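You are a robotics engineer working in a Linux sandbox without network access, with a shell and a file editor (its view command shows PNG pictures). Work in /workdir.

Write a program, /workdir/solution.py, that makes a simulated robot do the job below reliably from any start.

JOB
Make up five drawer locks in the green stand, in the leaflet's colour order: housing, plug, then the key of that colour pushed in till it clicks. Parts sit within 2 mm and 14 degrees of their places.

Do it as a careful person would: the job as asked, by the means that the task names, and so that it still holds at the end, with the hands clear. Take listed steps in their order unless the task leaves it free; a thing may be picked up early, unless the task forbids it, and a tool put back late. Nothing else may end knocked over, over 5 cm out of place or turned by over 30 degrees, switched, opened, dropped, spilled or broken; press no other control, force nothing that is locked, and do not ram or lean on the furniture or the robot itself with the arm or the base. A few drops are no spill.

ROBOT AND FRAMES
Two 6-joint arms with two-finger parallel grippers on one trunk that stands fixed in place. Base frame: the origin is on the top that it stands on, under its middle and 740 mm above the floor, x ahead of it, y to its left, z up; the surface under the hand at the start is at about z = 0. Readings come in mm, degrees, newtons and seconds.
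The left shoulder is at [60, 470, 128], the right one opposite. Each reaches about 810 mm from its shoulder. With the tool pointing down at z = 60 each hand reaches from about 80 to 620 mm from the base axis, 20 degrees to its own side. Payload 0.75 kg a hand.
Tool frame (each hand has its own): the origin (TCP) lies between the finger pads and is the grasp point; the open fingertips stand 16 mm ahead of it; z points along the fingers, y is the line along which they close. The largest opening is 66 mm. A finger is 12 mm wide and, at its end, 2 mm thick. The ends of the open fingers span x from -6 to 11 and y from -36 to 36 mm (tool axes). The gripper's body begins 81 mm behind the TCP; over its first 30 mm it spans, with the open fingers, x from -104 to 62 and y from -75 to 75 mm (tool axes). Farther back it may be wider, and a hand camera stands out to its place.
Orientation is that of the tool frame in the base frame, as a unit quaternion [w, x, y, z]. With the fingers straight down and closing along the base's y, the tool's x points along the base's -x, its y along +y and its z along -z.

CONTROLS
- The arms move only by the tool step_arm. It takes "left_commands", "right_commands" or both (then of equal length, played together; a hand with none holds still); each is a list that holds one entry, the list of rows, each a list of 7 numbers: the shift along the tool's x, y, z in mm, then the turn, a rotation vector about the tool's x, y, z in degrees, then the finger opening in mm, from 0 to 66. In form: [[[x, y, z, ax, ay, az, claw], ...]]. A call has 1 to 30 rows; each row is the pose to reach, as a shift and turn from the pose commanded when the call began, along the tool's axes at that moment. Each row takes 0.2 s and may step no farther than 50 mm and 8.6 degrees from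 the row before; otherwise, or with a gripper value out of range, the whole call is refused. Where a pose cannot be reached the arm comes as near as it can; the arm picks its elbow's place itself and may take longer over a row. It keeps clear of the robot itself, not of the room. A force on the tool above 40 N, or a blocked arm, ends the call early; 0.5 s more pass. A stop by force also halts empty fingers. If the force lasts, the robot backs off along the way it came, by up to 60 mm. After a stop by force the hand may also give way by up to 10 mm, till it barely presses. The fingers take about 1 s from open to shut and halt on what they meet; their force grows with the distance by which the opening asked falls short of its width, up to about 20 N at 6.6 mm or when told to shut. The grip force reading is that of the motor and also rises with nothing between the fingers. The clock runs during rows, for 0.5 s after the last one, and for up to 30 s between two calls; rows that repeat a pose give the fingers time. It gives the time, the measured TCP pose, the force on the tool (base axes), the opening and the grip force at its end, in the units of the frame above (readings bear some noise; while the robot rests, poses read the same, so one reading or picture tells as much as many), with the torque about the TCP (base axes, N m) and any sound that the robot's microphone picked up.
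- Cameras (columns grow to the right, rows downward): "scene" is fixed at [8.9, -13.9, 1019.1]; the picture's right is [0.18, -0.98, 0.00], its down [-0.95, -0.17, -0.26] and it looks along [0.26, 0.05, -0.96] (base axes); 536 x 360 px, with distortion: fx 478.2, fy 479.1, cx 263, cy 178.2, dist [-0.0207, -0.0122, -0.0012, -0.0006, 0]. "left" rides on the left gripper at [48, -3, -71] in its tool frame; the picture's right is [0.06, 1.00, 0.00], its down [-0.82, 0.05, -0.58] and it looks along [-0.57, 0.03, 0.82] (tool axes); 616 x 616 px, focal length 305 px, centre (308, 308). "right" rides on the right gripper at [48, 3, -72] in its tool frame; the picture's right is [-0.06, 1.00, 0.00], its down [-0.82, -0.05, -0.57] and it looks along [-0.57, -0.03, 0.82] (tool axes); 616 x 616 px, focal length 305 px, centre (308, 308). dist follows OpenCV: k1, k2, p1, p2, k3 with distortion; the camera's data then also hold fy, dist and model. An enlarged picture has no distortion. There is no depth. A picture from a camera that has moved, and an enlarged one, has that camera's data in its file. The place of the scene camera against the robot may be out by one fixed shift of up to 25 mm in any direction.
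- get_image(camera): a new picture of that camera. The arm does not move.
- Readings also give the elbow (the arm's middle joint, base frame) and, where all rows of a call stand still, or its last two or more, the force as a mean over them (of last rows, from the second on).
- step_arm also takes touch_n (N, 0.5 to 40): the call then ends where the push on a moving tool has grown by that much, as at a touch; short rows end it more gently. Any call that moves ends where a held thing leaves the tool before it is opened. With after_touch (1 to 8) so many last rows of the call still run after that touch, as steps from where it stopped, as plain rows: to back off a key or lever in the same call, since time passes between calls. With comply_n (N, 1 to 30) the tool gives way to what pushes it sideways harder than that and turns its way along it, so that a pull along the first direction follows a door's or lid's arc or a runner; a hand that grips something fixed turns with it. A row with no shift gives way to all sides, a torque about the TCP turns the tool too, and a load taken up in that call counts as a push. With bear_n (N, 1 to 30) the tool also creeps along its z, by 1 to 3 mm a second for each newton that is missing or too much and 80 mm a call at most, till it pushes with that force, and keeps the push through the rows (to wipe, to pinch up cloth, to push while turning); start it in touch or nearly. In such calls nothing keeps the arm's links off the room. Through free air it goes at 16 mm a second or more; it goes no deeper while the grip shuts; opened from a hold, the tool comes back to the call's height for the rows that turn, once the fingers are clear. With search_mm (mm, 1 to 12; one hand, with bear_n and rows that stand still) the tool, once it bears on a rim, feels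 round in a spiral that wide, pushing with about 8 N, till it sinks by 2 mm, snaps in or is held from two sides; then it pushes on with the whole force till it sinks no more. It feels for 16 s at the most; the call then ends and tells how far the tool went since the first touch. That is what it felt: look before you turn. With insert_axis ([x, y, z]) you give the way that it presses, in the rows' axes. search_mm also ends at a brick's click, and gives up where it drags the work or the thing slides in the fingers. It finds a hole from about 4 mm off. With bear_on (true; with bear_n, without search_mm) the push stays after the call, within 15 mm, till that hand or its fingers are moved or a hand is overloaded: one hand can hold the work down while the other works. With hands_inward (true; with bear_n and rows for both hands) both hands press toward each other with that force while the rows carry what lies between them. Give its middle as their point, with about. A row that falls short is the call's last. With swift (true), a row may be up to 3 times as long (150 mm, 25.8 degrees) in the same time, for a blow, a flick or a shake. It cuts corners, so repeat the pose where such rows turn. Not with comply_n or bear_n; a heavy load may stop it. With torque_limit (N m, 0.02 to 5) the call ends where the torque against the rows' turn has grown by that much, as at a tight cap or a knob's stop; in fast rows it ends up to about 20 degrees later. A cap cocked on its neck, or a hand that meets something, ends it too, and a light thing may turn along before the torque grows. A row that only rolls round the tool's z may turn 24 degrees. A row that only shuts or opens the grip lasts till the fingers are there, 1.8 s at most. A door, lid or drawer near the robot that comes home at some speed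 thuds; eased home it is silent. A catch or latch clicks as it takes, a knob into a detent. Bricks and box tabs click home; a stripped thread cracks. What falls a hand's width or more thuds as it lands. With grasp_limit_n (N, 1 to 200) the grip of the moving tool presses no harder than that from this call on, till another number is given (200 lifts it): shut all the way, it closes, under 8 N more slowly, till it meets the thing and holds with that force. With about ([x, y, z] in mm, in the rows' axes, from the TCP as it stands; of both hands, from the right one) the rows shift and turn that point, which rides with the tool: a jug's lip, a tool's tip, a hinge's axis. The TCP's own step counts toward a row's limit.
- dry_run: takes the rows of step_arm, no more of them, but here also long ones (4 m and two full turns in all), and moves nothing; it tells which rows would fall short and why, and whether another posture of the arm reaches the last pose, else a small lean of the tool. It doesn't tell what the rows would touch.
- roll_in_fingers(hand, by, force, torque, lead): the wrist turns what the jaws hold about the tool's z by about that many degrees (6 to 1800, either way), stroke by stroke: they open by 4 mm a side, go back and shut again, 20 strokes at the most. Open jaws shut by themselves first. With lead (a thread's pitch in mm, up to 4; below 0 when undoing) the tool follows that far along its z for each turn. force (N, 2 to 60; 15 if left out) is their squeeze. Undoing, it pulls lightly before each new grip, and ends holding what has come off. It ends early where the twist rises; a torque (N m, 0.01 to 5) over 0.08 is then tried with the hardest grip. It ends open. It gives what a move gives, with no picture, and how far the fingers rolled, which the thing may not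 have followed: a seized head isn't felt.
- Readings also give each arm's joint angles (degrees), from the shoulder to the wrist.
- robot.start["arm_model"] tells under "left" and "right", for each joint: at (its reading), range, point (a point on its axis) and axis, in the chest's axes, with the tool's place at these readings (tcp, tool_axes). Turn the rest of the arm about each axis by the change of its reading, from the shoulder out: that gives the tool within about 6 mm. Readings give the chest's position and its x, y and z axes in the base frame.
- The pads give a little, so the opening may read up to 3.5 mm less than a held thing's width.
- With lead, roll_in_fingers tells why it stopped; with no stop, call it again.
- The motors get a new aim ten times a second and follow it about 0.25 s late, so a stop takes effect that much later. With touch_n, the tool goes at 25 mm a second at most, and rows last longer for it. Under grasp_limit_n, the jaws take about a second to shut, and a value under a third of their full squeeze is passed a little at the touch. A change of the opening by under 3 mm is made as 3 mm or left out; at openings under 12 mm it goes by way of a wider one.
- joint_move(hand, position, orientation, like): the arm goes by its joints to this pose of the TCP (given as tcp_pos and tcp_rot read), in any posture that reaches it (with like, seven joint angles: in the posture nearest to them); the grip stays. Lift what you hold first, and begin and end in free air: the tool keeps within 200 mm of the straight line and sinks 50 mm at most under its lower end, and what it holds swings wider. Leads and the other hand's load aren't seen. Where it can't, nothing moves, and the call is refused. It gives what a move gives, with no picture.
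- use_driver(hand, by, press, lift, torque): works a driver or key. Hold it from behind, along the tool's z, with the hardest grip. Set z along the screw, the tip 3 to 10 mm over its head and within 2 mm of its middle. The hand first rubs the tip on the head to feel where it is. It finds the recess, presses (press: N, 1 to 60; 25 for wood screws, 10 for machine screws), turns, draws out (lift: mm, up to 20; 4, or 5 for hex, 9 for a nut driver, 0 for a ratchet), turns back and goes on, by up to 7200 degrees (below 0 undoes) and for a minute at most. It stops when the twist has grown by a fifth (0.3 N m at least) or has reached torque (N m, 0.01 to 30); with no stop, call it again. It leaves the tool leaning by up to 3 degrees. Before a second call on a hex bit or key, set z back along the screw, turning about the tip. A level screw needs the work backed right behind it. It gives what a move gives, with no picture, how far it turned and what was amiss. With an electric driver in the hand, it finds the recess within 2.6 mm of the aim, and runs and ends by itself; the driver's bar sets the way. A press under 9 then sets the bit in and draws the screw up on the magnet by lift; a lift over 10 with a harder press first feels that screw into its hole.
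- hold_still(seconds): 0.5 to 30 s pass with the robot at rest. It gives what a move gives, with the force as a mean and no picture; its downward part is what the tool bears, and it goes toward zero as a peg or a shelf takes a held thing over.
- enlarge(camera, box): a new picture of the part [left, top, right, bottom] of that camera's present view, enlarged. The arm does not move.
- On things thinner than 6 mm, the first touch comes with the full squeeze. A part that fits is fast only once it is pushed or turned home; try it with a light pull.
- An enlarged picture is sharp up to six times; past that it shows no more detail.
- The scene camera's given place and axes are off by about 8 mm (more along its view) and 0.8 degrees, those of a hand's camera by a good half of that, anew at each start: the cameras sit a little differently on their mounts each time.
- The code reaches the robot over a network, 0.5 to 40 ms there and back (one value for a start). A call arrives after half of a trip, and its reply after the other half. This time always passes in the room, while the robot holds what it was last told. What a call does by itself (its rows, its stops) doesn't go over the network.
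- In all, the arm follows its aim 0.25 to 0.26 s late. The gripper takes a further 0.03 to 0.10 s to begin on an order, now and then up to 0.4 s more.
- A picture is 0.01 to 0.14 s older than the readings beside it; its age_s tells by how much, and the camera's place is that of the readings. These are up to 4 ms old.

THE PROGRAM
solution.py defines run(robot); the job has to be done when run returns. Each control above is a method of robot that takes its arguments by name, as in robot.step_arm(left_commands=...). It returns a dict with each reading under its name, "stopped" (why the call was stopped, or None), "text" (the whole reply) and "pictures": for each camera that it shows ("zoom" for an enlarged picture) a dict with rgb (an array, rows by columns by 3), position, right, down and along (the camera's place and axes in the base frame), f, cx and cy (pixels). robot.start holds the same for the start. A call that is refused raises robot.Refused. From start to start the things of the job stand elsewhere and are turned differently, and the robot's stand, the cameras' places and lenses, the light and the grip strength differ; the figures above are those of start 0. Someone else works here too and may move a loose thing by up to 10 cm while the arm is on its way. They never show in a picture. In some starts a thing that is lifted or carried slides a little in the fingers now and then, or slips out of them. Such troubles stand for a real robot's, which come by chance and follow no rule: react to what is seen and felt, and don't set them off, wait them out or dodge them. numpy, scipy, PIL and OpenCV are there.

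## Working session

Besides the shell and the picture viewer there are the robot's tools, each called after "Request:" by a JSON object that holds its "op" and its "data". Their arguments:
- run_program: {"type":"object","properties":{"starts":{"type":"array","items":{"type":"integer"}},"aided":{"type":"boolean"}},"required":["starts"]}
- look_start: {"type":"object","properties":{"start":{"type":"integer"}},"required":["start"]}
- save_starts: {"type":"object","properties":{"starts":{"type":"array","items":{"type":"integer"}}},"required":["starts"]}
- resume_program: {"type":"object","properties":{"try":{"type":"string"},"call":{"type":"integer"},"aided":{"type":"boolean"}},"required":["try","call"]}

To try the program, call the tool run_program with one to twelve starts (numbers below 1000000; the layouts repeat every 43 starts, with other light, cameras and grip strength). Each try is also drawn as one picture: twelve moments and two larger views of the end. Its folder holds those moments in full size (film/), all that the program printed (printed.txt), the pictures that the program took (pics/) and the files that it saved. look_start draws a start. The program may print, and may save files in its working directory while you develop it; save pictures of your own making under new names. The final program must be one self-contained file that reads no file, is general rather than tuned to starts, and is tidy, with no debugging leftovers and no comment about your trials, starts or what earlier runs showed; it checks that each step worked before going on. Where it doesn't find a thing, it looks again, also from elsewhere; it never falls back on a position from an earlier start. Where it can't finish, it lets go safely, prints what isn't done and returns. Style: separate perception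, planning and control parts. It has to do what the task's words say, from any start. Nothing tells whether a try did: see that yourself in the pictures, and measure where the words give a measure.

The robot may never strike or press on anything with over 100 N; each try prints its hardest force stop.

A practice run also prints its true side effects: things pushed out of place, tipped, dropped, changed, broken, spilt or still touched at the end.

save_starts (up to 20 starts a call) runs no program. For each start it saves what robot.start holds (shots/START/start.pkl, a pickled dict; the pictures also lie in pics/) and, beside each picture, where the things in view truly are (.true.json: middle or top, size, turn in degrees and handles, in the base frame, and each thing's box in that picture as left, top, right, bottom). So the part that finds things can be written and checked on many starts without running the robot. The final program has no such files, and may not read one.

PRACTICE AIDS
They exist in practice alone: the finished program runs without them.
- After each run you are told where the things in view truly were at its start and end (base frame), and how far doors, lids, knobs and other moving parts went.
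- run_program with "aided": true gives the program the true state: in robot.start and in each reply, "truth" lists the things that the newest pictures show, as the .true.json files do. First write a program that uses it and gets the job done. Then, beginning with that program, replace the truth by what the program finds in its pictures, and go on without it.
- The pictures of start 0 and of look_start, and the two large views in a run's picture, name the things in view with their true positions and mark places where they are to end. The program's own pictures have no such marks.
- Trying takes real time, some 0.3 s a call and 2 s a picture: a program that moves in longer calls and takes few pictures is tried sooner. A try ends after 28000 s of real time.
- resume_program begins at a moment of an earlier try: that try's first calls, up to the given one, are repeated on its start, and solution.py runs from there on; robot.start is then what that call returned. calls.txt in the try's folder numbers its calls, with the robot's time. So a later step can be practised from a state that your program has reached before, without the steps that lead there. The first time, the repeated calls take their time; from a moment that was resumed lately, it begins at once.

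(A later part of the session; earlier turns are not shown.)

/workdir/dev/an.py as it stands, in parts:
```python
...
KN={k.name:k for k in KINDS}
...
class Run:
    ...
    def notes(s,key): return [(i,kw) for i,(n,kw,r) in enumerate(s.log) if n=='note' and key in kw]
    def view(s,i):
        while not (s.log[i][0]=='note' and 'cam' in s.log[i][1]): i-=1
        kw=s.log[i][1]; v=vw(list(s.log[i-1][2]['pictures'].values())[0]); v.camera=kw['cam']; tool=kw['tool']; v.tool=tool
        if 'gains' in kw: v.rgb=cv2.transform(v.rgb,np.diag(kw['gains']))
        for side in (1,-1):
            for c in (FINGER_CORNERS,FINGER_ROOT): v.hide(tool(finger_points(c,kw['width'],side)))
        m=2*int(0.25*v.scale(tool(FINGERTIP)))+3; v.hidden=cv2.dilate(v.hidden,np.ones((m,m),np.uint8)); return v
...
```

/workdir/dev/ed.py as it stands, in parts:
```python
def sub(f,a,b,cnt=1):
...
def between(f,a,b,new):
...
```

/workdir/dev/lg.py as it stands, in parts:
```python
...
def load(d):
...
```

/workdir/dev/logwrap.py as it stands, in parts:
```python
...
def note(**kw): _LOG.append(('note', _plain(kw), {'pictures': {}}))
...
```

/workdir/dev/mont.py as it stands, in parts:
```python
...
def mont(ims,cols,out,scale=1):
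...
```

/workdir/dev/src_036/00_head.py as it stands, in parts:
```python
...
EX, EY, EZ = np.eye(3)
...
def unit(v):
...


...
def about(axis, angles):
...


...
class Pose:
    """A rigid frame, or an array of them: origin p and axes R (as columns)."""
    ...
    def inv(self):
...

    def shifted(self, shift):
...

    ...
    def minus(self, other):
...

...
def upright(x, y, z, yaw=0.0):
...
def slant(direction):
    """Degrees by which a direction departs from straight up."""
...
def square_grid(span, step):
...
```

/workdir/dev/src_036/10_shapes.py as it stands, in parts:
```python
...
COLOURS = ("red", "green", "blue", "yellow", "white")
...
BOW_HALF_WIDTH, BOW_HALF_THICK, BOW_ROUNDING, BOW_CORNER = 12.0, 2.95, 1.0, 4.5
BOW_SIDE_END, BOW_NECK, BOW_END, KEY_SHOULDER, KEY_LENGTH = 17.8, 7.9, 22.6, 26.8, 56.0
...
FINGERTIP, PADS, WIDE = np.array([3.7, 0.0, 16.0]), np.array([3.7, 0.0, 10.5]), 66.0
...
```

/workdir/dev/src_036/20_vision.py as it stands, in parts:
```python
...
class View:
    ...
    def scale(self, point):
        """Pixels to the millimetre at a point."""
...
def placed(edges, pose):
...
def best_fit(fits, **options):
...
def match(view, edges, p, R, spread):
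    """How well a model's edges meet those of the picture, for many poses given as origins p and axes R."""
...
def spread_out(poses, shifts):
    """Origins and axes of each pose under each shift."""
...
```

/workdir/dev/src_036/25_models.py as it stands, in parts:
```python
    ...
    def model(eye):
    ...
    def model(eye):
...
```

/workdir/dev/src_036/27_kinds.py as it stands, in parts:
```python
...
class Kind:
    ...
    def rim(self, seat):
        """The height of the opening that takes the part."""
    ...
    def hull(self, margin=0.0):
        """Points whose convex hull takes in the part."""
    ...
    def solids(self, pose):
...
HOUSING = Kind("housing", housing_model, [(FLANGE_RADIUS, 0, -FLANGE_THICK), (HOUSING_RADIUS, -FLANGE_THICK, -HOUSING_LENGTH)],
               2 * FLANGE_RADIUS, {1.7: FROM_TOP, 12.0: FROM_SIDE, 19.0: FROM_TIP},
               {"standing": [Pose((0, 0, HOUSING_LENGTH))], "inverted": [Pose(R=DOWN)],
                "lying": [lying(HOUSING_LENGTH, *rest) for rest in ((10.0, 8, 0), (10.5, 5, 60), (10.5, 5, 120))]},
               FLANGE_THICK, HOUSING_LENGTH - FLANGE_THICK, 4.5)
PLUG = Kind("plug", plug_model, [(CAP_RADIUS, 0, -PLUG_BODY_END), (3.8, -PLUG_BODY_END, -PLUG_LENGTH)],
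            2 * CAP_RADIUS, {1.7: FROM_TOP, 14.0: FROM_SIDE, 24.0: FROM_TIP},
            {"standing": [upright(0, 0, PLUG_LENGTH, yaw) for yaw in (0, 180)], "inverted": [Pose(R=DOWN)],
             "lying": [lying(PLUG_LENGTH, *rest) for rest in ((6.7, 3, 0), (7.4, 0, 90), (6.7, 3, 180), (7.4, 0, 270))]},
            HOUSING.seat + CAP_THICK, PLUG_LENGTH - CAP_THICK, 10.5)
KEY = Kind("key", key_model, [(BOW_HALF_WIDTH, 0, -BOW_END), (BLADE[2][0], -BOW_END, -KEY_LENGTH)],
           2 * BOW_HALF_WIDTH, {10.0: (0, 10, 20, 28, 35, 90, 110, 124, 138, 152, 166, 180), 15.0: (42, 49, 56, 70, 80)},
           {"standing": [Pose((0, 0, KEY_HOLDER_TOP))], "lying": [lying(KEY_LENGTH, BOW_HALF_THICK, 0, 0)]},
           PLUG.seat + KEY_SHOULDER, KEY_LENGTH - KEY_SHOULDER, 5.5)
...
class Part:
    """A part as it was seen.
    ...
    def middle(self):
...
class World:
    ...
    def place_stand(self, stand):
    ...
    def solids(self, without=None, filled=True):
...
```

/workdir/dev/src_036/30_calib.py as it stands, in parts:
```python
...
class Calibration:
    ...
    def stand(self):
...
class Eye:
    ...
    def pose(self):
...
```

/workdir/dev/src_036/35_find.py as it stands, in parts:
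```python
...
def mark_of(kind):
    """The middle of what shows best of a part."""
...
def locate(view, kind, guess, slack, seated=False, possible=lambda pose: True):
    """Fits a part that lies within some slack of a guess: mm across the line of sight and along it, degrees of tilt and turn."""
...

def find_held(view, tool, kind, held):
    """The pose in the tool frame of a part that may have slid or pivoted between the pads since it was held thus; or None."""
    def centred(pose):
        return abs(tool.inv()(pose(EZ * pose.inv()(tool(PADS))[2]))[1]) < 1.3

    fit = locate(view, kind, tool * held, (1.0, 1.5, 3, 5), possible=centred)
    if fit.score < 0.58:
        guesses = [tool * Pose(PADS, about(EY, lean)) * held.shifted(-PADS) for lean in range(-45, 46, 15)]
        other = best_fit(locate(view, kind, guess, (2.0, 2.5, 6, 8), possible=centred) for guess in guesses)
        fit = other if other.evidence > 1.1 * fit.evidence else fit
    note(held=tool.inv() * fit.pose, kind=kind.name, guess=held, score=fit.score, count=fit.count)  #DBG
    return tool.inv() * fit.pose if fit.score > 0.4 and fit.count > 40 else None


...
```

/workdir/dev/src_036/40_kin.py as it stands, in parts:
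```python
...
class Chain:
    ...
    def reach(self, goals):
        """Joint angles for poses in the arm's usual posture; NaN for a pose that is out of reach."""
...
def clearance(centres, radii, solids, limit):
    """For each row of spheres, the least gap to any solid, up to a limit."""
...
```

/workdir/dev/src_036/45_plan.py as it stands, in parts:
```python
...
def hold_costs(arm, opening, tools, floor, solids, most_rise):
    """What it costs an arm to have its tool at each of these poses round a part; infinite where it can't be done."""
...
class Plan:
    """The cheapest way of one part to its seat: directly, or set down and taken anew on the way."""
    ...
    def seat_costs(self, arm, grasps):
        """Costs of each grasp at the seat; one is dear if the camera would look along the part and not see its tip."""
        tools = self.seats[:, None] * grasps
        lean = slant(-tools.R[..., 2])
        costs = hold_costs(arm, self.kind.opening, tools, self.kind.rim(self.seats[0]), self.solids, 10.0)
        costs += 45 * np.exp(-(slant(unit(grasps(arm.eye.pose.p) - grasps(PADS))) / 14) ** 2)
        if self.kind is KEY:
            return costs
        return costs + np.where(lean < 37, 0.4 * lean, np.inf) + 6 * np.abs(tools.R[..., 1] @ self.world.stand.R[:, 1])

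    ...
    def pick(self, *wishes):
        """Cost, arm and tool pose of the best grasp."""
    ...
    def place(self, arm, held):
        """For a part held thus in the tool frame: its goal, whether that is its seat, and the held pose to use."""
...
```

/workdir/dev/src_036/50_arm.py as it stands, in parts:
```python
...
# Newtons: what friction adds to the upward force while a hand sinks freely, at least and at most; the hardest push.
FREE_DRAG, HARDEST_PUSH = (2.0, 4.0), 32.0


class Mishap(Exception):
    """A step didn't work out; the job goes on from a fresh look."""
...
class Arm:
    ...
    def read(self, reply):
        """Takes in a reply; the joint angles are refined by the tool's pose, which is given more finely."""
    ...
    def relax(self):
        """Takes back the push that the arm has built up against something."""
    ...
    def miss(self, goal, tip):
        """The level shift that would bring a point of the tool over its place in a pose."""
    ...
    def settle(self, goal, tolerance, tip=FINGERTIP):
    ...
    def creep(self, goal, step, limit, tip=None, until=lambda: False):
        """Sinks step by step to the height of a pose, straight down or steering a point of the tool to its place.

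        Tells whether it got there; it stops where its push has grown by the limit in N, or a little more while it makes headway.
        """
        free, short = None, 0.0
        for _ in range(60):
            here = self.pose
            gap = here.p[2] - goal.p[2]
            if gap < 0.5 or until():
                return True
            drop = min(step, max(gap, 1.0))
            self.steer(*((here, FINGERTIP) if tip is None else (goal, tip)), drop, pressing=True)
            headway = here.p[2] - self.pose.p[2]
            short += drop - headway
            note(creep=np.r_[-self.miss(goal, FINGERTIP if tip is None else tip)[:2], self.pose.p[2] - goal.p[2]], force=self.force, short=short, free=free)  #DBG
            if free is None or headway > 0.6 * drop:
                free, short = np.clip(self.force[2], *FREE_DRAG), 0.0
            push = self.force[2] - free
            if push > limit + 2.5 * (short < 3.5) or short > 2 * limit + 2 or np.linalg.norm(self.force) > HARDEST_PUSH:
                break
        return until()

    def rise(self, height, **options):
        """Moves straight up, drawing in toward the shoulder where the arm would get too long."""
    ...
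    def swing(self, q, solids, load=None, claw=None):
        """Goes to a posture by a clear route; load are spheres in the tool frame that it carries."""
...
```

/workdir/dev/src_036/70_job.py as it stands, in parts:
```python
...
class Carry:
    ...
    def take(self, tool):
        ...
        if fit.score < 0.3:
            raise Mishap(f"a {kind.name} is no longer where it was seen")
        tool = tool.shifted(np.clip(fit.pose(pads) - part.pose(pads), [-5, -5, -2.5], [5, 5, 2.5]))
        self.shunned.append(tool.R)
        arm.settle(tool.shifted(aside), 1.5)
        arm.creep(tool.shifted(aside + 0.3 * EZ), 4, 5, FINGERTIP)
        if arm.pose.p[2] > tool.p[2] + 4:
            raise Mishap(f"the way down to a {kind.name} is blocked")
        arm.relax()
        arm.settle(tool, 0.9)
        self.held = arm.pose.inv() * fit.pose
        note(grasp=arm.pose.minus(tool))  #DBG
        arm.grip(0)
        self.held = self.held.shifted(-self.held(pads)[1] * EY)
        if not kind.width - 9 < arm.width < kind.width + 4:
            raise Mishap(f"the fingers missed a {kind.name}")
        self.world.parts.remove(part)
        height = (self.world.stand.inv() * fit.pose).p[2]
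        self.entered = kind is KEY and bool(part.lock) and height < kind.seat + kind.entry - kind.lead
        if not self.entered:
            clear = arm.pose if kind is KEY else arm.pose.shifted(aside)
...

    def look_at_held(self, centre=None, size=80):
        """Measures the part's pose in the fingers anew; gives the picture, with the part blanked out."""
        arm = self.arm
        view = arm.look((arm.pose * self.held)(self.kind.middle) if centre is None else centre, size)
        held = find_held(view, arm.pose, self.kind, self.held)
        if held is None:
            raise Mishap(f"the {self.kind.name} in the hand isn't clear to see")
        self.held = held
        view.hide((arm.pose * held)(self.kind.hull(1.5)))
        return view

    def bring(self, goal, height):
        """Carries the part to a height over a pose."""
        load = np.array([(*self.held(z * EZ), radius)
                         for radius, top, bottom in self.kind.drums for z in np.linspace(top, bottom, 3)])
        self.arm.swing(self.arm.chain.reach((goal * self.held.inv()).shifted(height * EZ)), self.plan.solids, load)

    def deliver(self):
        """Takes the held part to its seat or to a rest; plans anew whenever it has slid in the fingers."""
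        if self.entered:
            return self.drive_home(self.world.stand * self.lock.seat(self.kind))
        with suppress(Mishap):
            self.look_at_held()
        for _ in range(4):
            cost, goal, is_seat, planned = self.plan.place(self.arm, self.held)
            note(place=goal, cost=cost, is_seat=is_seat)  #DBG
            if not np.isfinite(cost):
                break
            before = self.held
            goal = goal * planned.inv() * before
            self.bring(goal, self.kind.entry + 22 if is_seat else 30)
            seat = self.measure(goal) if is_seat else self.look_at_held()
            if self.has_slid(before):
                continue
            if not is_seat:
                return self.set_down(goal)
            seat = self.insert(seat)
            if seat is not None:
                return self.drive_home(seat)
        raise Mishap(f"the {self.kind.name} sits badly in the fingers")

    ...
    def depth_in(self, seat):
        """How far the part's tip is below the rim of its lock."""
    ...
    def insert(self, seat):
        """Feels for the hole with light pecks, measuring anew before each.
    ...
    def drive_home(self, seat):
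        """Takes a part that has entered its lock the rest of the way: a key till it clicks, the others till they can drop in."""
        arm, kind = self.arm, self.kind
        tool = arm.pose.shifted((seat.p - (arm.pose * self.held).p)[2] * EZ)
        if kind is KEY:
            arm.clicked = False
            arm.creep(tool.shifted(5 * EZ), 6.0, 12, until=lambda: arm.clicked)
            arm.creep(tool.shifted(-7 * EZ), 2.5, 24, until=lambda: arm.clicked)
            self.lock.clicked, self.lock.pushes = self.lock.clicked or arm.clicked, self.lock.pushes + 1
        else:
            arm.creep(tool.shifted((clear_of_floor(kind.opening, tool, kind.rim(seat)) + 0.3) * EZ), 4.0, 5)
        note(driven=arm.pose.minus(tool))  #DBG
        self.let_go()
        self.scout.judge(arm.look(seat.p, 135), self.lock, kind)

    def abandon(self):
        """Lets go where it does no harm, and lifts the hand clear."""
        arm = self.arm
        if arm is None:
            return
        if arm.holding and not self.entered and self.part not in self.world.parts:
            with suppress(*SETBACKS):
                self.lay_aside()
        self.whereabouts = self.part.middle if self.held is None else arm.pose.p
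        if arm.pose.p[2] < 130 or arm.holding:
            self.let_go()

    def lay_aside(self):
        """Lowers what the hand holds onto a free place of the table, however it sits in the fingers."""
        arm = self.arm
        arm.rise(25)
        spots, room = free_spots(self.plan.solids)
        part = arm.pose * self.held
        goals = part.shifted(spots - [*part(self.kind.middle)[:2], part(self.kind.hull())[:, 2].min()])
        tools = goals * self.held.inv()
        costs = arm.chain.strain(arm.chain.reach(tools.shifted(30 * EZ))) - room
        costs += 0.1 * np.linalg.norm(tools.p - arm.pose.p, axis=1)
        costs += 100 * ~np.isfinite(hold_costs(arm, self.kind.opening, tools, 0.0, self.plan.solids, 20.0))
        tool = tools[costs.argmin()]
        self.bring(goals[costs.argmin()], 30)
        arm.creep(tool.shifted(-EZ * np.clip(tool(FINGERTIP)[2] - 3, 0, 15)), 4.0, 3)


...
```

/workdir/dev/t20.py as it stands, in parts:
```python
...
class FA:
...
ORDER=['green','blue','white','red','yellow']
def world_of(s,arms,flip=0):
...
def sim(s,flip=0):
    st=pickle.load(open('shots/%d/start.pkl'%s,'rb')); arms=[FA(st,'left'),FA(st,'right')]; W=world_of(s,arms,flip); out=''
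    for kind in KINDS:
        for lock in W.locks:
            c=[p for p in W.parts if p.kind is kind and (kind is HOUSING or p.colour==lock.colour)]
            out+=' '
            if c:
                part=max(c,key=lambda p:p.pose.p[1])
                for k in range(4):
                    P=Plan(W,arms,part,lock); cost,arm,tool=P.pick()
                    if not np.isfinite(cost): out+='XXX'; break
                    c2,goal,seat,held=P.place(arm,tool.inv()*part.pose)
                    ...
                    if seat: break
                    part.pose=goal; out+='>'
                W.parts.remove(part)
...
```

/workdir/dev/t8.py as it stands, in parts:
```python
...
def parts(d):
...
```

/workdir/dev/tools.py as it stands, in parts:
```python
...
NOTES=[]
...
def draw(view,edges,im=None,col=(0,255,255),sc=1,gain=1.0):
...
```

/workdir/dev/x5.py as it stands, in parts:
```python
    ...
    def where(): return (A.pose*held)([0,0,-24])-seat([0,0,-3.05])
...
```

```bash
cd /workdir && export OMP_NUM_THREADS=1 OPENBLAS_NUM_THREADS=1 && cat > dev/t58.py <<'EOF'
from t20 import *
import t20
def ang(h): return np.degrees(np.arctan2(-h.R[0,2],-h.R[2,2]))
base=Plan.seat_costs
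def with_cost(c):
    def seat_costs(self,arm,grasps):
        a=slant(unit(grasps(arm.eye.pose.p) - grasps(PADS)))
        return base(self,arm,grasps)+c*np.exp(-((a-90)/20)**2)
    return seat_costs
rng=np.random.default_rng(int(sys.argv[1]))
for trial in range(int(sys.argv[2])):
    s=int(rng.integers(43)); n=int(rng.integers(5))
    st=pickle.load(open('shots/%d/start.pkl'%s,'rb')); arms=[FA(st,'left'),FA(st,'right')]; W=world_of(s,arms)
    W.place_stand(W.stand)
    for l in W.locks:
        for kind in (HOUSING,PLUG)+((KEY,) if l.index<n else ()): l.parts[kind]=l.seat(kind)
    lock=W.locks[n]; W.parts=[p for p in W.parts if p.kind is KEY and ORDER.index(p.colour)>n]
    while True:
        p=W.stand.p*[1,1,0]+[rng.uniform(-130,130),rng.uniform(-170,250),0]; pose=upright(*p,rng.uniform(0,360))*KEY.rests['lying'][0]
        if clearance(pose(KEY.hull())[None],np.zeros(len(KEY.hull())),W.solids(),20)[0]>8: break
    line='%d h%d (%3.0f %4.0f) '%(s,n+1,*p[:2])
    for c in eval(sys.argv[3]):
        Plan.seat_costs=with_cost(c); part=Part(KEY,pose,dict.fromkeys(COLOURS,0.)); out=''
        for k in range(4):
            P=Plan(W,arms,part,lock); cost,arm,tool=P.pick()
            if not np.isfinite(cost): out+='XXX'; break
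            held=tool.inv()*part.pose
            c2,goal,seat,held=P.place(arm,held)
            out+='%s%+.0f(%.0f)'%(arm.side[0],ang(held),cost)
            if seat: break
            part.pose=goal; out+='>'
        line+='| %-28s'%out
    print(line,flush=True)
EOF
(python3 dev/t58.py 1 14 "(0,65,150)" > /tmp/a.txt 2>&1 &) ; python3 dev/t58.py 2 14 "(0,65,150)" 2>&1; sleep 20; cat /tmp/a.txt
```

```text
36 h2 (214  137) | l-56(83)                    | l-56(83)                    | l-56(83)                    
14 h4 (262   26) | r+49(51)                    | r-49(53)                    | r-49(53)                    
11 h1 (266  172) | l+90(152)>l+49(55)          | l+90(158)>l-49(60)          | l+90(158)>l-49(60)          
41 h2 (376   -3) | r+49(130)                   | r-90(171)>r-42(74)          | r-90(171)>r-42(74)          
30 h1 (159 -118) | l+110(308)>l+49(55)         | l+110(313)>l-49(61)         | l+110(313)>l-49(61)         
22 h4 (357  170) | l-90(165)>r+49(61)          | l-90(171)>r-49(65)          | l-90(171)>r-49(65)          
25 h3 (336  102) | l-49(78)                    | l-49(78)                    | l-49(78)                    
20 h5 (292  248) | l-90(158)>r+49(58)          | l-90(163)>r-49(61)          | l-90(163)>r-49(61)          
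4 h4 (111 -187) | r-90(164)>r+49(67)          | r-90(169)>r-49(71)          | r-90(169)>r-49(71)          
24 h3 (418  100) | l-90(146)>r+49(50)          | l-90(156)>r-49(58)          | l-90(156)>r-49(58)          
29 h5 (236 -180) | r+90(146)>r+49(50)          | r+90(151)>r-49(54)          | r+90(151)>r-49(54)          
33 h4 (215 -203) | r+49(51)                    | r-49(55)                    | r-49(55)                    
16 h1 (314  288) | l+90(147)>l+49(49)          | l+90(152)>l-49(54)          | l+90(152)>l-49(54)          
2 h3 (197 -127) | r+110(162)>r+49(50)         | r+110(172)>r-49(61)         | r+110(172)>r-49(61)         
20 h3 (380  -40) | r+90(161)>r+49(63)          | r+90(171)>l-49(73)          | r+90(171)>l-49(73)          
10 h2 (380   10) | l-90(154)>r+49(51)          | l-90(172)>l-49(68)          | l-90(172)>l-49(68)          
5 h5 (284  102) | l+90(180)>r+49(81)          | l+90(183)>r-49(84)          | l+90(183)>r-49(84)          
39 h2 (122  145) | l+49(97)                    | l-42(101)                   | l-42(101)                   
12 h1 (422 -239) | r+80(421)>r+49(51)          | r+80(424)>l-49(54)          | r+80(424)>l-49(54)          
37 h3 (150  114) | l+90(160)>r+49(63)          | l+90(168)>r-49(71)          | l+90(168)>r-49(71)          
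9 h3 (152  102) | l-42(94)                    | l-42(94)                    | l-42(94)                    
28 h3 (382 -192) | r+49(51)                    | r-49(60)                    | r-49(60)                    
2 h4 (390 -171) | r+49(51)                    | r-49(54)                    | r-49(54)                    
15 h1 (105  108) | l-56(98)                    | l-56(98)                    | l-56(98)                    
36 h5 (209 -115) | r+49(100)                   | r-56(101)                   | r-56(101)                   
36 h5 (387 -142) | r+90(150)>r+49(51)          | r-90(153)>r-49(55)          | r-90(153)>r-49(55)          
14 h5 (366  136) | l+90(147)>r+49(51)          | l+90(149)>r-49(52)          | l+90(149)>r-49(52)          
19 h5 (357 -153) | XXX                         | XXX                         | XXX                         
```

```bash
cd /workdir && export OMP_NUM_THREADS=1 OPENBLAS_NUM_THREADS=1 && cat > dev/t59.py <<'EOF'
from an import *
import glob
S={k:[] for k in KN}
for d in sorted(glob.glob('runs/03[1236]_start*')):
    R=Run(d); p0=None
    for i,(n,kw,r) in enumerate(R.log):
        if n=='step_arm' and 'left_tcp_pos' in r:
            s=[k for k in kw if 'commands' in k][0].split('_')[0]; p=np.array(r[s+'_tcp_pos']); F=np.array(r[s+'_contact_force'])
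            if p0 is not None: st=max(st,np.linalg.norm((p-p0)[:2])); nc+=1; fm=max(fm,F[2])
        if n=='note' and 'peck' in kw: p0=p; st=0; kind=kw['kind']; nc=0; fm=0
        if n=='note' and 'driven' in kw and p0 is not None: S[kind].append((st,nc,fm,kw['driven'][2])); p0=None
for k,v in S.items():
    v=np.array(v); print(k,len(v)); print(np.percentile(v,[0,5,50,90,95,99,100],axis=0).T.round(1))
print(np.sort(np.array(S['key'])[:,0])[-12:])
EOF
python3 dev/t59.py
```

```text
housing 206
[[ 0.   0.1  0.4  0.7  0.8  1.1  2.4]
 [ 0.   1.   2.   3.   3.   4.   4. ]
 [ 0.   2.1  3.3  7.8 10.7 13.8 18.7]
 [ 0.1  2.8  5.3  7.7  8.7  9.5 15.4]]
plug 205
[[ 0.   0.2  0.4  1.   1.1  1.4  1.6]
 [ 0.   1.   3.   4.   4.   5.   6. ]
 [ 0.   2.   3.2  5.9  7.6 14.  16.8]
 [-0.9  1.7  4.9  7.   7.5  8.7  9. ]]
key 203
[[ 0.2  0.5  1.   1.8  2.2  3.4 53.9]
 [ 2.   4.   6.   8.   9.  11.  40. ]
 [ 3.2  5.4  7.2 10.3 11.8 14.  17.2]
 [-8.1 -3.  -0.8  0.4  0.9  2.6 14.3]]
[ 2.2   2.22  2.46  2.47  2.6   3.04  3.1   3.13  3.34  3.45  3.76 53.86]
```

```bash
cd /workdir && export OMP_NUM_THREADS=1 OPENBLAS_NUM_THREADS=1
python3 - <<'EOF'
import sys; sys.path.insert(0,'dev')
from ed import *
print(open('dev/ed.py').read())
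EOF
```

```text
def sub(f,a,b,cnt=1):
    f='dev/src/'+f.removesuffix('.py')+'.py'; s=open(f).read(); assert a in s,(f,a); open(f,'w').write(s.replace(a,b,cnt))
def between(f,a,b,new):
    f='dev/src/'+f.removesuffix('.py')+'.py'; s=open(f).read(); i=s.index(a); j=s.index(b,i) if b else len(s); open(f,'w').write(s[:i]+new+s[j:])
```

```bash
cd /workdir && export OMP_NUM_THREADS=1 OPENBLAS_NUM_THREADS=1 && python3 dev/t20.py "range(0,43)" > /tmp/t20_before.txt 2>&1; tail -3 /tmp/t20_before.txt
```

```text
40  l0 l0 l20 r20 r0 | l0 l10 l20 l28 r0 | r0 r0 r0 r0 r0 | 4s
41  l0 l0 l0 r10 r0 | l0 l0 l0 l10 r0 | r10 ? r0 r0 r0 | 3s
42  l0 l0 l0 r0 r20(79) | l0 l0 ? l10 r10 | r10 r28 r0 r0 r0 | 4s
```

```bash
cd /workdir && export OMP_NUM_THREADS=1 OPENBLAS_NUM_THREADS=1 && python3 - <<'EOF'
import sys; sys.path.insert(0,'dev')
from ed import *
between('45_plan','''        """Costs of each grasp at the seat; one is dear''','''        return costs + np.where(lean < 37''','''        """Costs of each grasp at the seat.

        One is dear if the camera would look along the part and miss its tip, or square at a key's face and miss its lean.
        """
        tools = self.seats[:, None] * grasps
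        lean, sight = slant(-tools.R[..., 2]), slant(unit(grasps(arm.eye.pose.p) - grasps(PADS)))
        costs = hold_costs(arm, self.kind.opening, tools, self.kind.rim(self.seats[0]), self.solids, 10.0)
        costs += 45 * np.exp(-(sight / 14) ** 2)
        if self.kind is KEY:
            return costs + 80 * np.exp(-((sight - 90) / 17) ** 2)
''')

# stray bound
sub('50_arm','''        Tells whether it got there; it stops where its push has grown by the limit in N, or a little more while it makes headway.
        """
        free, short = None, 0.0
''','''        Tells whether it got there; it stops where its push has grown by the limit in N, or a little more while it makes headway,
        and where it slides off sideways.
        """
        free, short, start = None, 0.0, self.pose
''')
sub('50_arm','''            if push > limit + 2.5 * (short < 3.5) or short > 2 * limit + 2 or np.linalg.norm(self.force) > HARDEST_PUSH:
                break
''','''            if push > limit + 2.5 * (short < 3.5) or short > 2 * limit + 2 or np.linalg.norm(self.force) > HARDEST_PUSH:
                break
            if tip is None and np.linalg.norm(self.miss(start, FINGERTIP)) > WIDEST_STRAY:
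                break
''')
sub('50_arm','''FREE_DRAG, HARDEST_PUSH = (2.0, 4.0), 32.0
''','''FREE_DRAG, HARDEST_PUSH = (2.0, 4.0), 32.0
# Millimetres by which a hand may leave its line on the way straight down.
WIDEST_STRAY = 5.0
''')

# swung key
sub('35_find','''def find_held(view, tool, kind, held):''','''def swung_guesses(view, tool, held):
    """The poses, of all to which a key can swing and slide between the pads, in which it best matches a view."""
    coarse, shifts, guesses = KEY.model(2.0), square_grid(16.0, 2.0)[:, [0, 2, 1]] @ tool.R.T, []
    for lean in range(-180, 180, 10):
        pose = tool * Pose(PADS, about(EY, lean)) * held.shifted(-held(mark_of(KEY)))
        edges = coarse(pose.inv()(view.camera.p))
        scores = match(view, edges, *spread_out([pose], shifts), 1.5 * view.scale(pose.p))
        guesses.append((scores.max() * np.sqrt(len(edges)), pose.shifted(shifts[scores.argmax()])))
    return [pose for _, pose in sorted(guesses, key=lambda guess: -guess[0])[:6]]


def find_held(view, tool, kind, held):''')
sub('35_find','''        other = best_fit(locate(view, kind, guess, (2.0''','''        guesses += swung_guesses(view, tool, held) if kind is KEY else []
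        other = best_fit(locate(view, kind, guess, (2.0''')

# feel for the table
sub('70_job','''        arm.relax()
        arm.settle(tool, 0.9)
        self.held''','''        arm.relax()
        arm.settle(tool, 0.9)
        if kind is KEY and part.middle[2] < 3 * BOW_HALF_THICK:
            self.touch_table()
        self.held''')
sub('70_job','''    def look_at_held(self''','''    def touch_table(self):
        """Sinks till the fingertips rest on the table, so that they reach round a flat thing."""
        self.arm.creep(self.arm.pose.shifted(-5 * EZ), 1.5, 1.5)
        self.arm.relax()

    def look_at_held(self''')

# hanging load
between('70_job','''        """Carries the part to a height over a pose."""''','''    def deliver''','''        """Carries the part to a height over a pose, or higher, with room for it to swing down in the fingers."""
        tool, length = goal * self.held.inv(), np.linalg.norm(self.held([0 * EZ, self.kind.tip]) - PADS, axis=1).max()
        load = [(*self.held(z * EZ), radius) for radius, top, bottom in self.kind.drums for z in np.linspace(top, bottom, 3)]
        load += [(*PADS - length * pose.R[2], 3.0) for pose in (self.arm.pose, tool)]
        height = max(height, length + 18 - tool(PADS)[2])
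        self.arm.swing(self.arm.chain.reach(tool.shifted(height * EZ)), self.plan.solids, np.array(load))

''')

# unclicked key
sub('70_job','''self.lock.clicked or arm.clicked, self.lock.pushes + 1
''','''self.lock.clicked or arm.clicked, self.lock.pushes + 1
            if not arm.clicked:
                self.check_entry(seat)
''')
sub('70_job','''    def abandon(self):''','''    def check_entry(self, seat):
        """Makes sure that a key that hasn't clicked is deep enough in its lock to stay there."""
        with suppress(Mishap):
            self.look_at_held()
        self.entered = self.depth_in(seat) > 2 * self.kind.lead
        if not self.entered:
            raise Mishap(f"the key doesn't go down into the {self.lock.colour} lock")

    def abandon(self):''')
sub('70_job','''        arm.rise(25)
        spots''','''        arm.rise(35)
        spots''')
EOF
python3 dev/t20.py "range(0,43)" > /tmp/t20_after.txt 2>&1; diff <(cut -d'|' -f3 /tmp/t20_before.txt | cat -n) <(cut -d'|' -f3 /tmp/t20_after.txt| cat -n) | grep '^[<>]'
```

```text
<      4	 r49(184)>_l41 ? r28 r20 r10 
>      4	 r42(186)>_l34 ? r28 r20 r10 
<     17	 r42 r28 r10 r0 r0 
>     17	 r42 r20 r10 r0 r0 
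<     40	 r28 r20 r0 r0 r0 
>     40	 r20 r20 r0 r0 r0 
```

```bash
cd /workdir && export OMP_NUM_THREADS=1 OPENBLAS_NUM_THREADS=1 && cat > dev/t60.py <<'EOF'
from an import *
import glob
def ang(h): return np.degrees(np.arctan2(-h.R[0,2],-h.R[2,2]))
n=0; ims=[]
for d in sorted(glob.glob('runs/03[1236]_start*')):
    R=Run(d)
    for i,kw in R.notes('held'):
        if kw['kind']!='key' or (kw['score']>0.6 and np.abs(kw['held'].minus(kw['guess'])).max()<8): continue
        v=R.view(i); t=time.time(); h=find_held(v,v.tool,KEY,kw['guess']); N=NOTES[-1]; n+=1
        if h is None or np.abs(h.minus(kw['held'])).max()>2:
            j=i
            while not (R.log[j][0]=='note' and 'cam' in R.log[j][1]): j-=1
            T=[t['tilt'] for t in R.log[j-1][2].get('truth',[]) if t['name'].endswith('key') and np.linalg.norm(np.array(t['centre'])-v.tool.p)<60]
            h=N['held']
            print(d[5:],i,'old a%.0f s%.2f'%(ang(kw['held']),kw['score']),'new a%.0f s%.2f n%d tilt%.0f'%(ang(h),N['score'],N['count'],slant((v.tool*h).R[:,2])),h.inv()(PADS).round(1),T,'%.1fs'%(time.time()-t),flush=True)
            p=v.tool*h; ims.append(draw(v,placed(KEY.model(1.5)(p.inv()(v.camera.p)),p),gain=1.3))
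print(n); mont(ims,4,'view/m1.png',.55)
EOF
python3 dev/t60.py
```

```text
031_start11 1516 old a-1 s0.52 new a149 s0.61 n193 tilt151 [ -1.8  -0.3 -31.6] [1] 2.7s
032_start21 1562 old a0 s0.58 new a-31 s0.79 n154 tilt31 [ 6.2  1.1 11.2] [1] 2.5s
033_start39 1727 old a1 s0.57 new a150 s0.62 n199 tilt150 [ -1.8  -0.  -36.7] [0] 2.9s
033_start56 1691 old a69 s0.58 new a-42 s0.75 n166 tilt102 [-9.6 -0.2  6.2] [1] 3.1s
033_start56 2478 old a1 s0.55 new a-34 s0.79 n151 tilt33 [ 4.4 -0.5 15.8] [0] 2.3s
036_start440 2173 old a58 s0.58 new a-46 s0.66 n188 tilt101 [-8.6 -0.1  3.9] [8] 2.7s
036_start440 2186 old a54 s0.53 new a-46 s0.66 n178 tilt104 [-8.6 -0.4  3.9] [11] 2.8s
036_start440 2458 old a-28 s0.47 new a98 s0.70 n184 tilt62 [ 9.  -0.5  0.1] [41] 2.0s
036_start440 2464 old a1 s0.48 new a104 s0.58 n208 tilt131 [ 9.2 -0.3 -1.5] [119] 2.2s
036_start440 2470 old a-29 s0.63 new a91 s0.53 n241 tilt89 [ 5.5 -0.2  1.9] [90] 2.3s
036_start440 2704 old a-79 s0.51 new a-24 s0.70 n145 tilt28 [-8.7 -0.6 -3.4] [80] 2.3s
036_start441 1620 old a82 s0.44 new a45 s0.55 n212 tilt88 [-4.9  0.1 -5.4] [88] 2.4s
48
```

```bash
cd /workdir && export OMP_NUM_THREADS=1 OPENBLAS_NUM_THREADS=1 && python3 - <<'EOF'
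import sys; sys.path.insert(0,'dev')
from ed import *
between('35_find','def find_held(view, tool, kind, held):','    note(held=','''def find_held(view, tool, width, kind, held):
    """The pose in the tool frame of a part that may have slid or pivoted between the pads since it was held thus; or None.

    A key that leaves the fingers closer together than its bow would is held by its corners, and may hang any way.
    """
    def centred(pose):
        return abs(tool.inv()(pose(EZ * pose.inv()(tool(PADS))[2]))[1]) < 1.3

    def on_bow(pose):
        x, _, z = pose.inv()(tool(PADS))
        return centred(pose) and abs(x) < 11 and -BOW_END < z < 2.5

    def better(fit, guesses, possible, margin):
        other = best_fit(locate(view, kind, guess, (2.0, 2.5, 6, 8), possible=possible) for guess in guesses)
        return other if other.evidence > margin * fit.evidence else fit

    fit = locate(view, kind, tool * held, (1.0, 1.5, 3, 5), possible=centred)
    if fit.score < 0.58:
        pivoted = [tool * Pose(PADS, about(EY, lean)) * held.shifted(-PADS) for lean in range(-45, 46, 15)]
        fit = better(fit, pivoted, centred, 1.1)
        if kind is KEY and width < kind.width - 1.3:
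            fit = better(fit, swung_guesses(view, tool, held), on_bow, 1.4)
''')
sub('70_job','find_held(view, arm.pose, self.kind, self.held)','find_held(view, arm.pose, arm.width, self.kind, self.held)')
s=open('dev/an.py').read(); s=s.replace("v.tool=tool\n","v.tool=tool; v.width=kw['width']\n"); open('dev/an.py','w').write(s)
s=open('dev/t60.py').read(); s=s.replace("find_held(v,v.tool,KEY","find_held(v,v.tool,v.width,KEY"); open('dev/t60.py','w').write(s)
EOF
python3 dev/t60.py
```

```text
036_start440 2458 old a-28 s0.47 new a98 s0.70 n184 tilt62 [ 9.  -0.5  0.1] [41] 3.0s
036_start441 1620 old a82 s0.44 new a45 s0.55 n212 tilt88 [-4.9  0.1 -5.4] [88] 2.7s
48
```

View /workdir/view/m1.png

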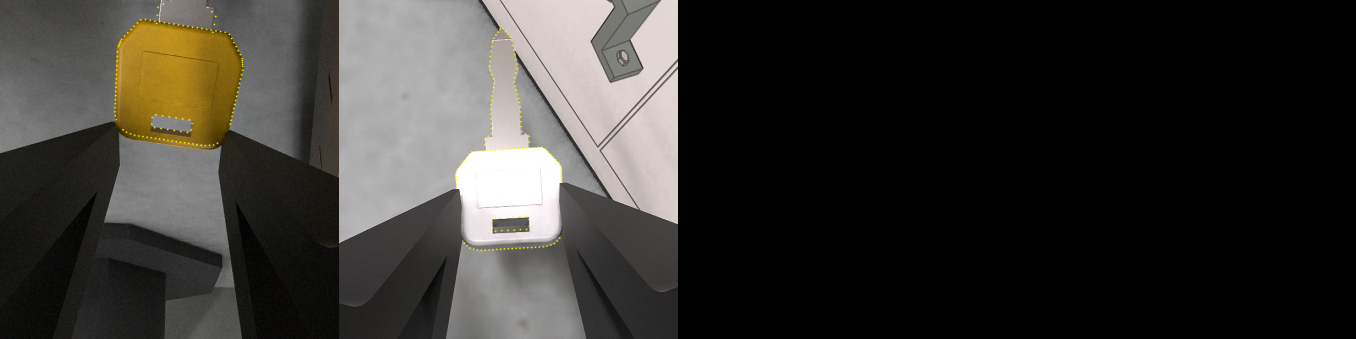

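```bash
cd /workdir && cat dev/mkreplay.py dev/build.py; ls dev/x_* 2>/dev/null; cat dev/x_replay.py 2>/dev/null; cat dev/st.py
```

```text
"""practice only: python3 dev/mkreplay.py RUN NCALLS -> solution.py that feeds the logged replies of RUN to the program, then goes on live"""
import sys,subprocess
run,n=sys.argv[1],int(sys.argv[2])
subprocess.check_call(['python3','dev/build.py']+sys.argv[3:])
open('solution.py','a').write('''

class _Replay:
    def __init__(s, robot):
        import sys; sys.path.insert(0, '/workdir/dev'); import lg
        s._lg, s._r, s.Refused = lg, robot, robot.Refused
        s._log = [e for e in lg.load('/workdir/runs/%s') if e[0] != 'note'][:%d + 1]
        globals()['_REPLAYING'] = s._log
        s.start = s._full(s._log.pop(0)[2])
    def _full(s, r):
        return {**r, 'pictures': {c: s._lg.rgb(p) for c, p in r['pictures'].items()}}
    def __getattr__(s, name):
        def call(**kw):
            if not s._log: return getattr(s._r, name)(**kw)
            n, k, r = s._log.pop(0)
            assert n == name, ('replay diverged', len(s._log), n, name)
            if 'refused' in r: raise s.Refused(r['refused'])
            return s._full(r)
        return call
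_run2 = run
def run(robot): _run2(_Replay(robot))
''' % (run,n))
import sys,glob,re
final='--final' in sys.argv
extra=[a for a in sys.argv[1:] if a.endswith('.py')]
src=''.join(open(f).read() for f in sorted(glob.glob('dev/src/*.py')))
for f in extra: src+='\n'+open(f).read()
if final: src=''.join(l for l in src.splitlines(True) if not l.rstrip().endswith('#DBG'))
else: src+=open('dev/logwrap.py').read()
src=re.sub(r'\n+(# -{20})',r'\n\n\n\1',src)
src=re.sub(r'\n{4,}','\n\n\n',src)
open('solution.py','w').write(src.rstrip()+'\n')
compile(src,'solution.py','exec')
from an import *
import collections
np.set_printoptions(precision=0,suppress=True,linewidth=200)
for d in sorted(glob.glob('runs/%s_*'%sys.argv[1])):
    R=Run(d); pk=collections.Counter(); n=0; many=[]
    for i,(nm,kw,r) in enumerate(R.log):
        if nm!='note': continue
        if 'peck' in kw: n+=1; kind=kw['kind']
        if ('driven' in kw or 'mishap' in kw) and n:
            if n>1: many.append('%s%d@%d'%(kind[0],n,i))
            n=0
    F=[(np.linalg.norm(r[s+'_contact_force']),i) for i,(nm,kw,r) in enumerate(R.log) if nm=='step_arm' and 'left_contact_force' in r for s in('left','right')]
    print(d[9:],'surv',len(R.notes('surveyed')),'rests',len(R.notes('down')),'pecks',*many,'Fmax %.0f@%d'%max(F),'tight',[(i,round(kw['tight'])) for i,kw in R.notes('tight')],'heard',[(i,r['heard']) for i,(nm,kw,r) in enumerate(R.log) if r.get('heard') and r['heard']!='snap'],'mis',[(i,kw['mishap'][:22]+kw['mishap'][58:75]) for i,kw in R.notes('mishap')], 'minH %.2f'%min(kw['score'] for i,kw in R.notes('held')),'minIN %.2f'%min((kw['score']+kw['support'])/2 for i,kw in R.notes('seated')),'min2 %.2f'%min(kw['score'] for i,kw in R.notes('second')))
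```

```bash
cd /workdir && python3 dev/build.py && cp -r dev/src dev/src_037 && awk 'length>130 && !/#DBG/' solution.py | head
```

```text
(no output)
```

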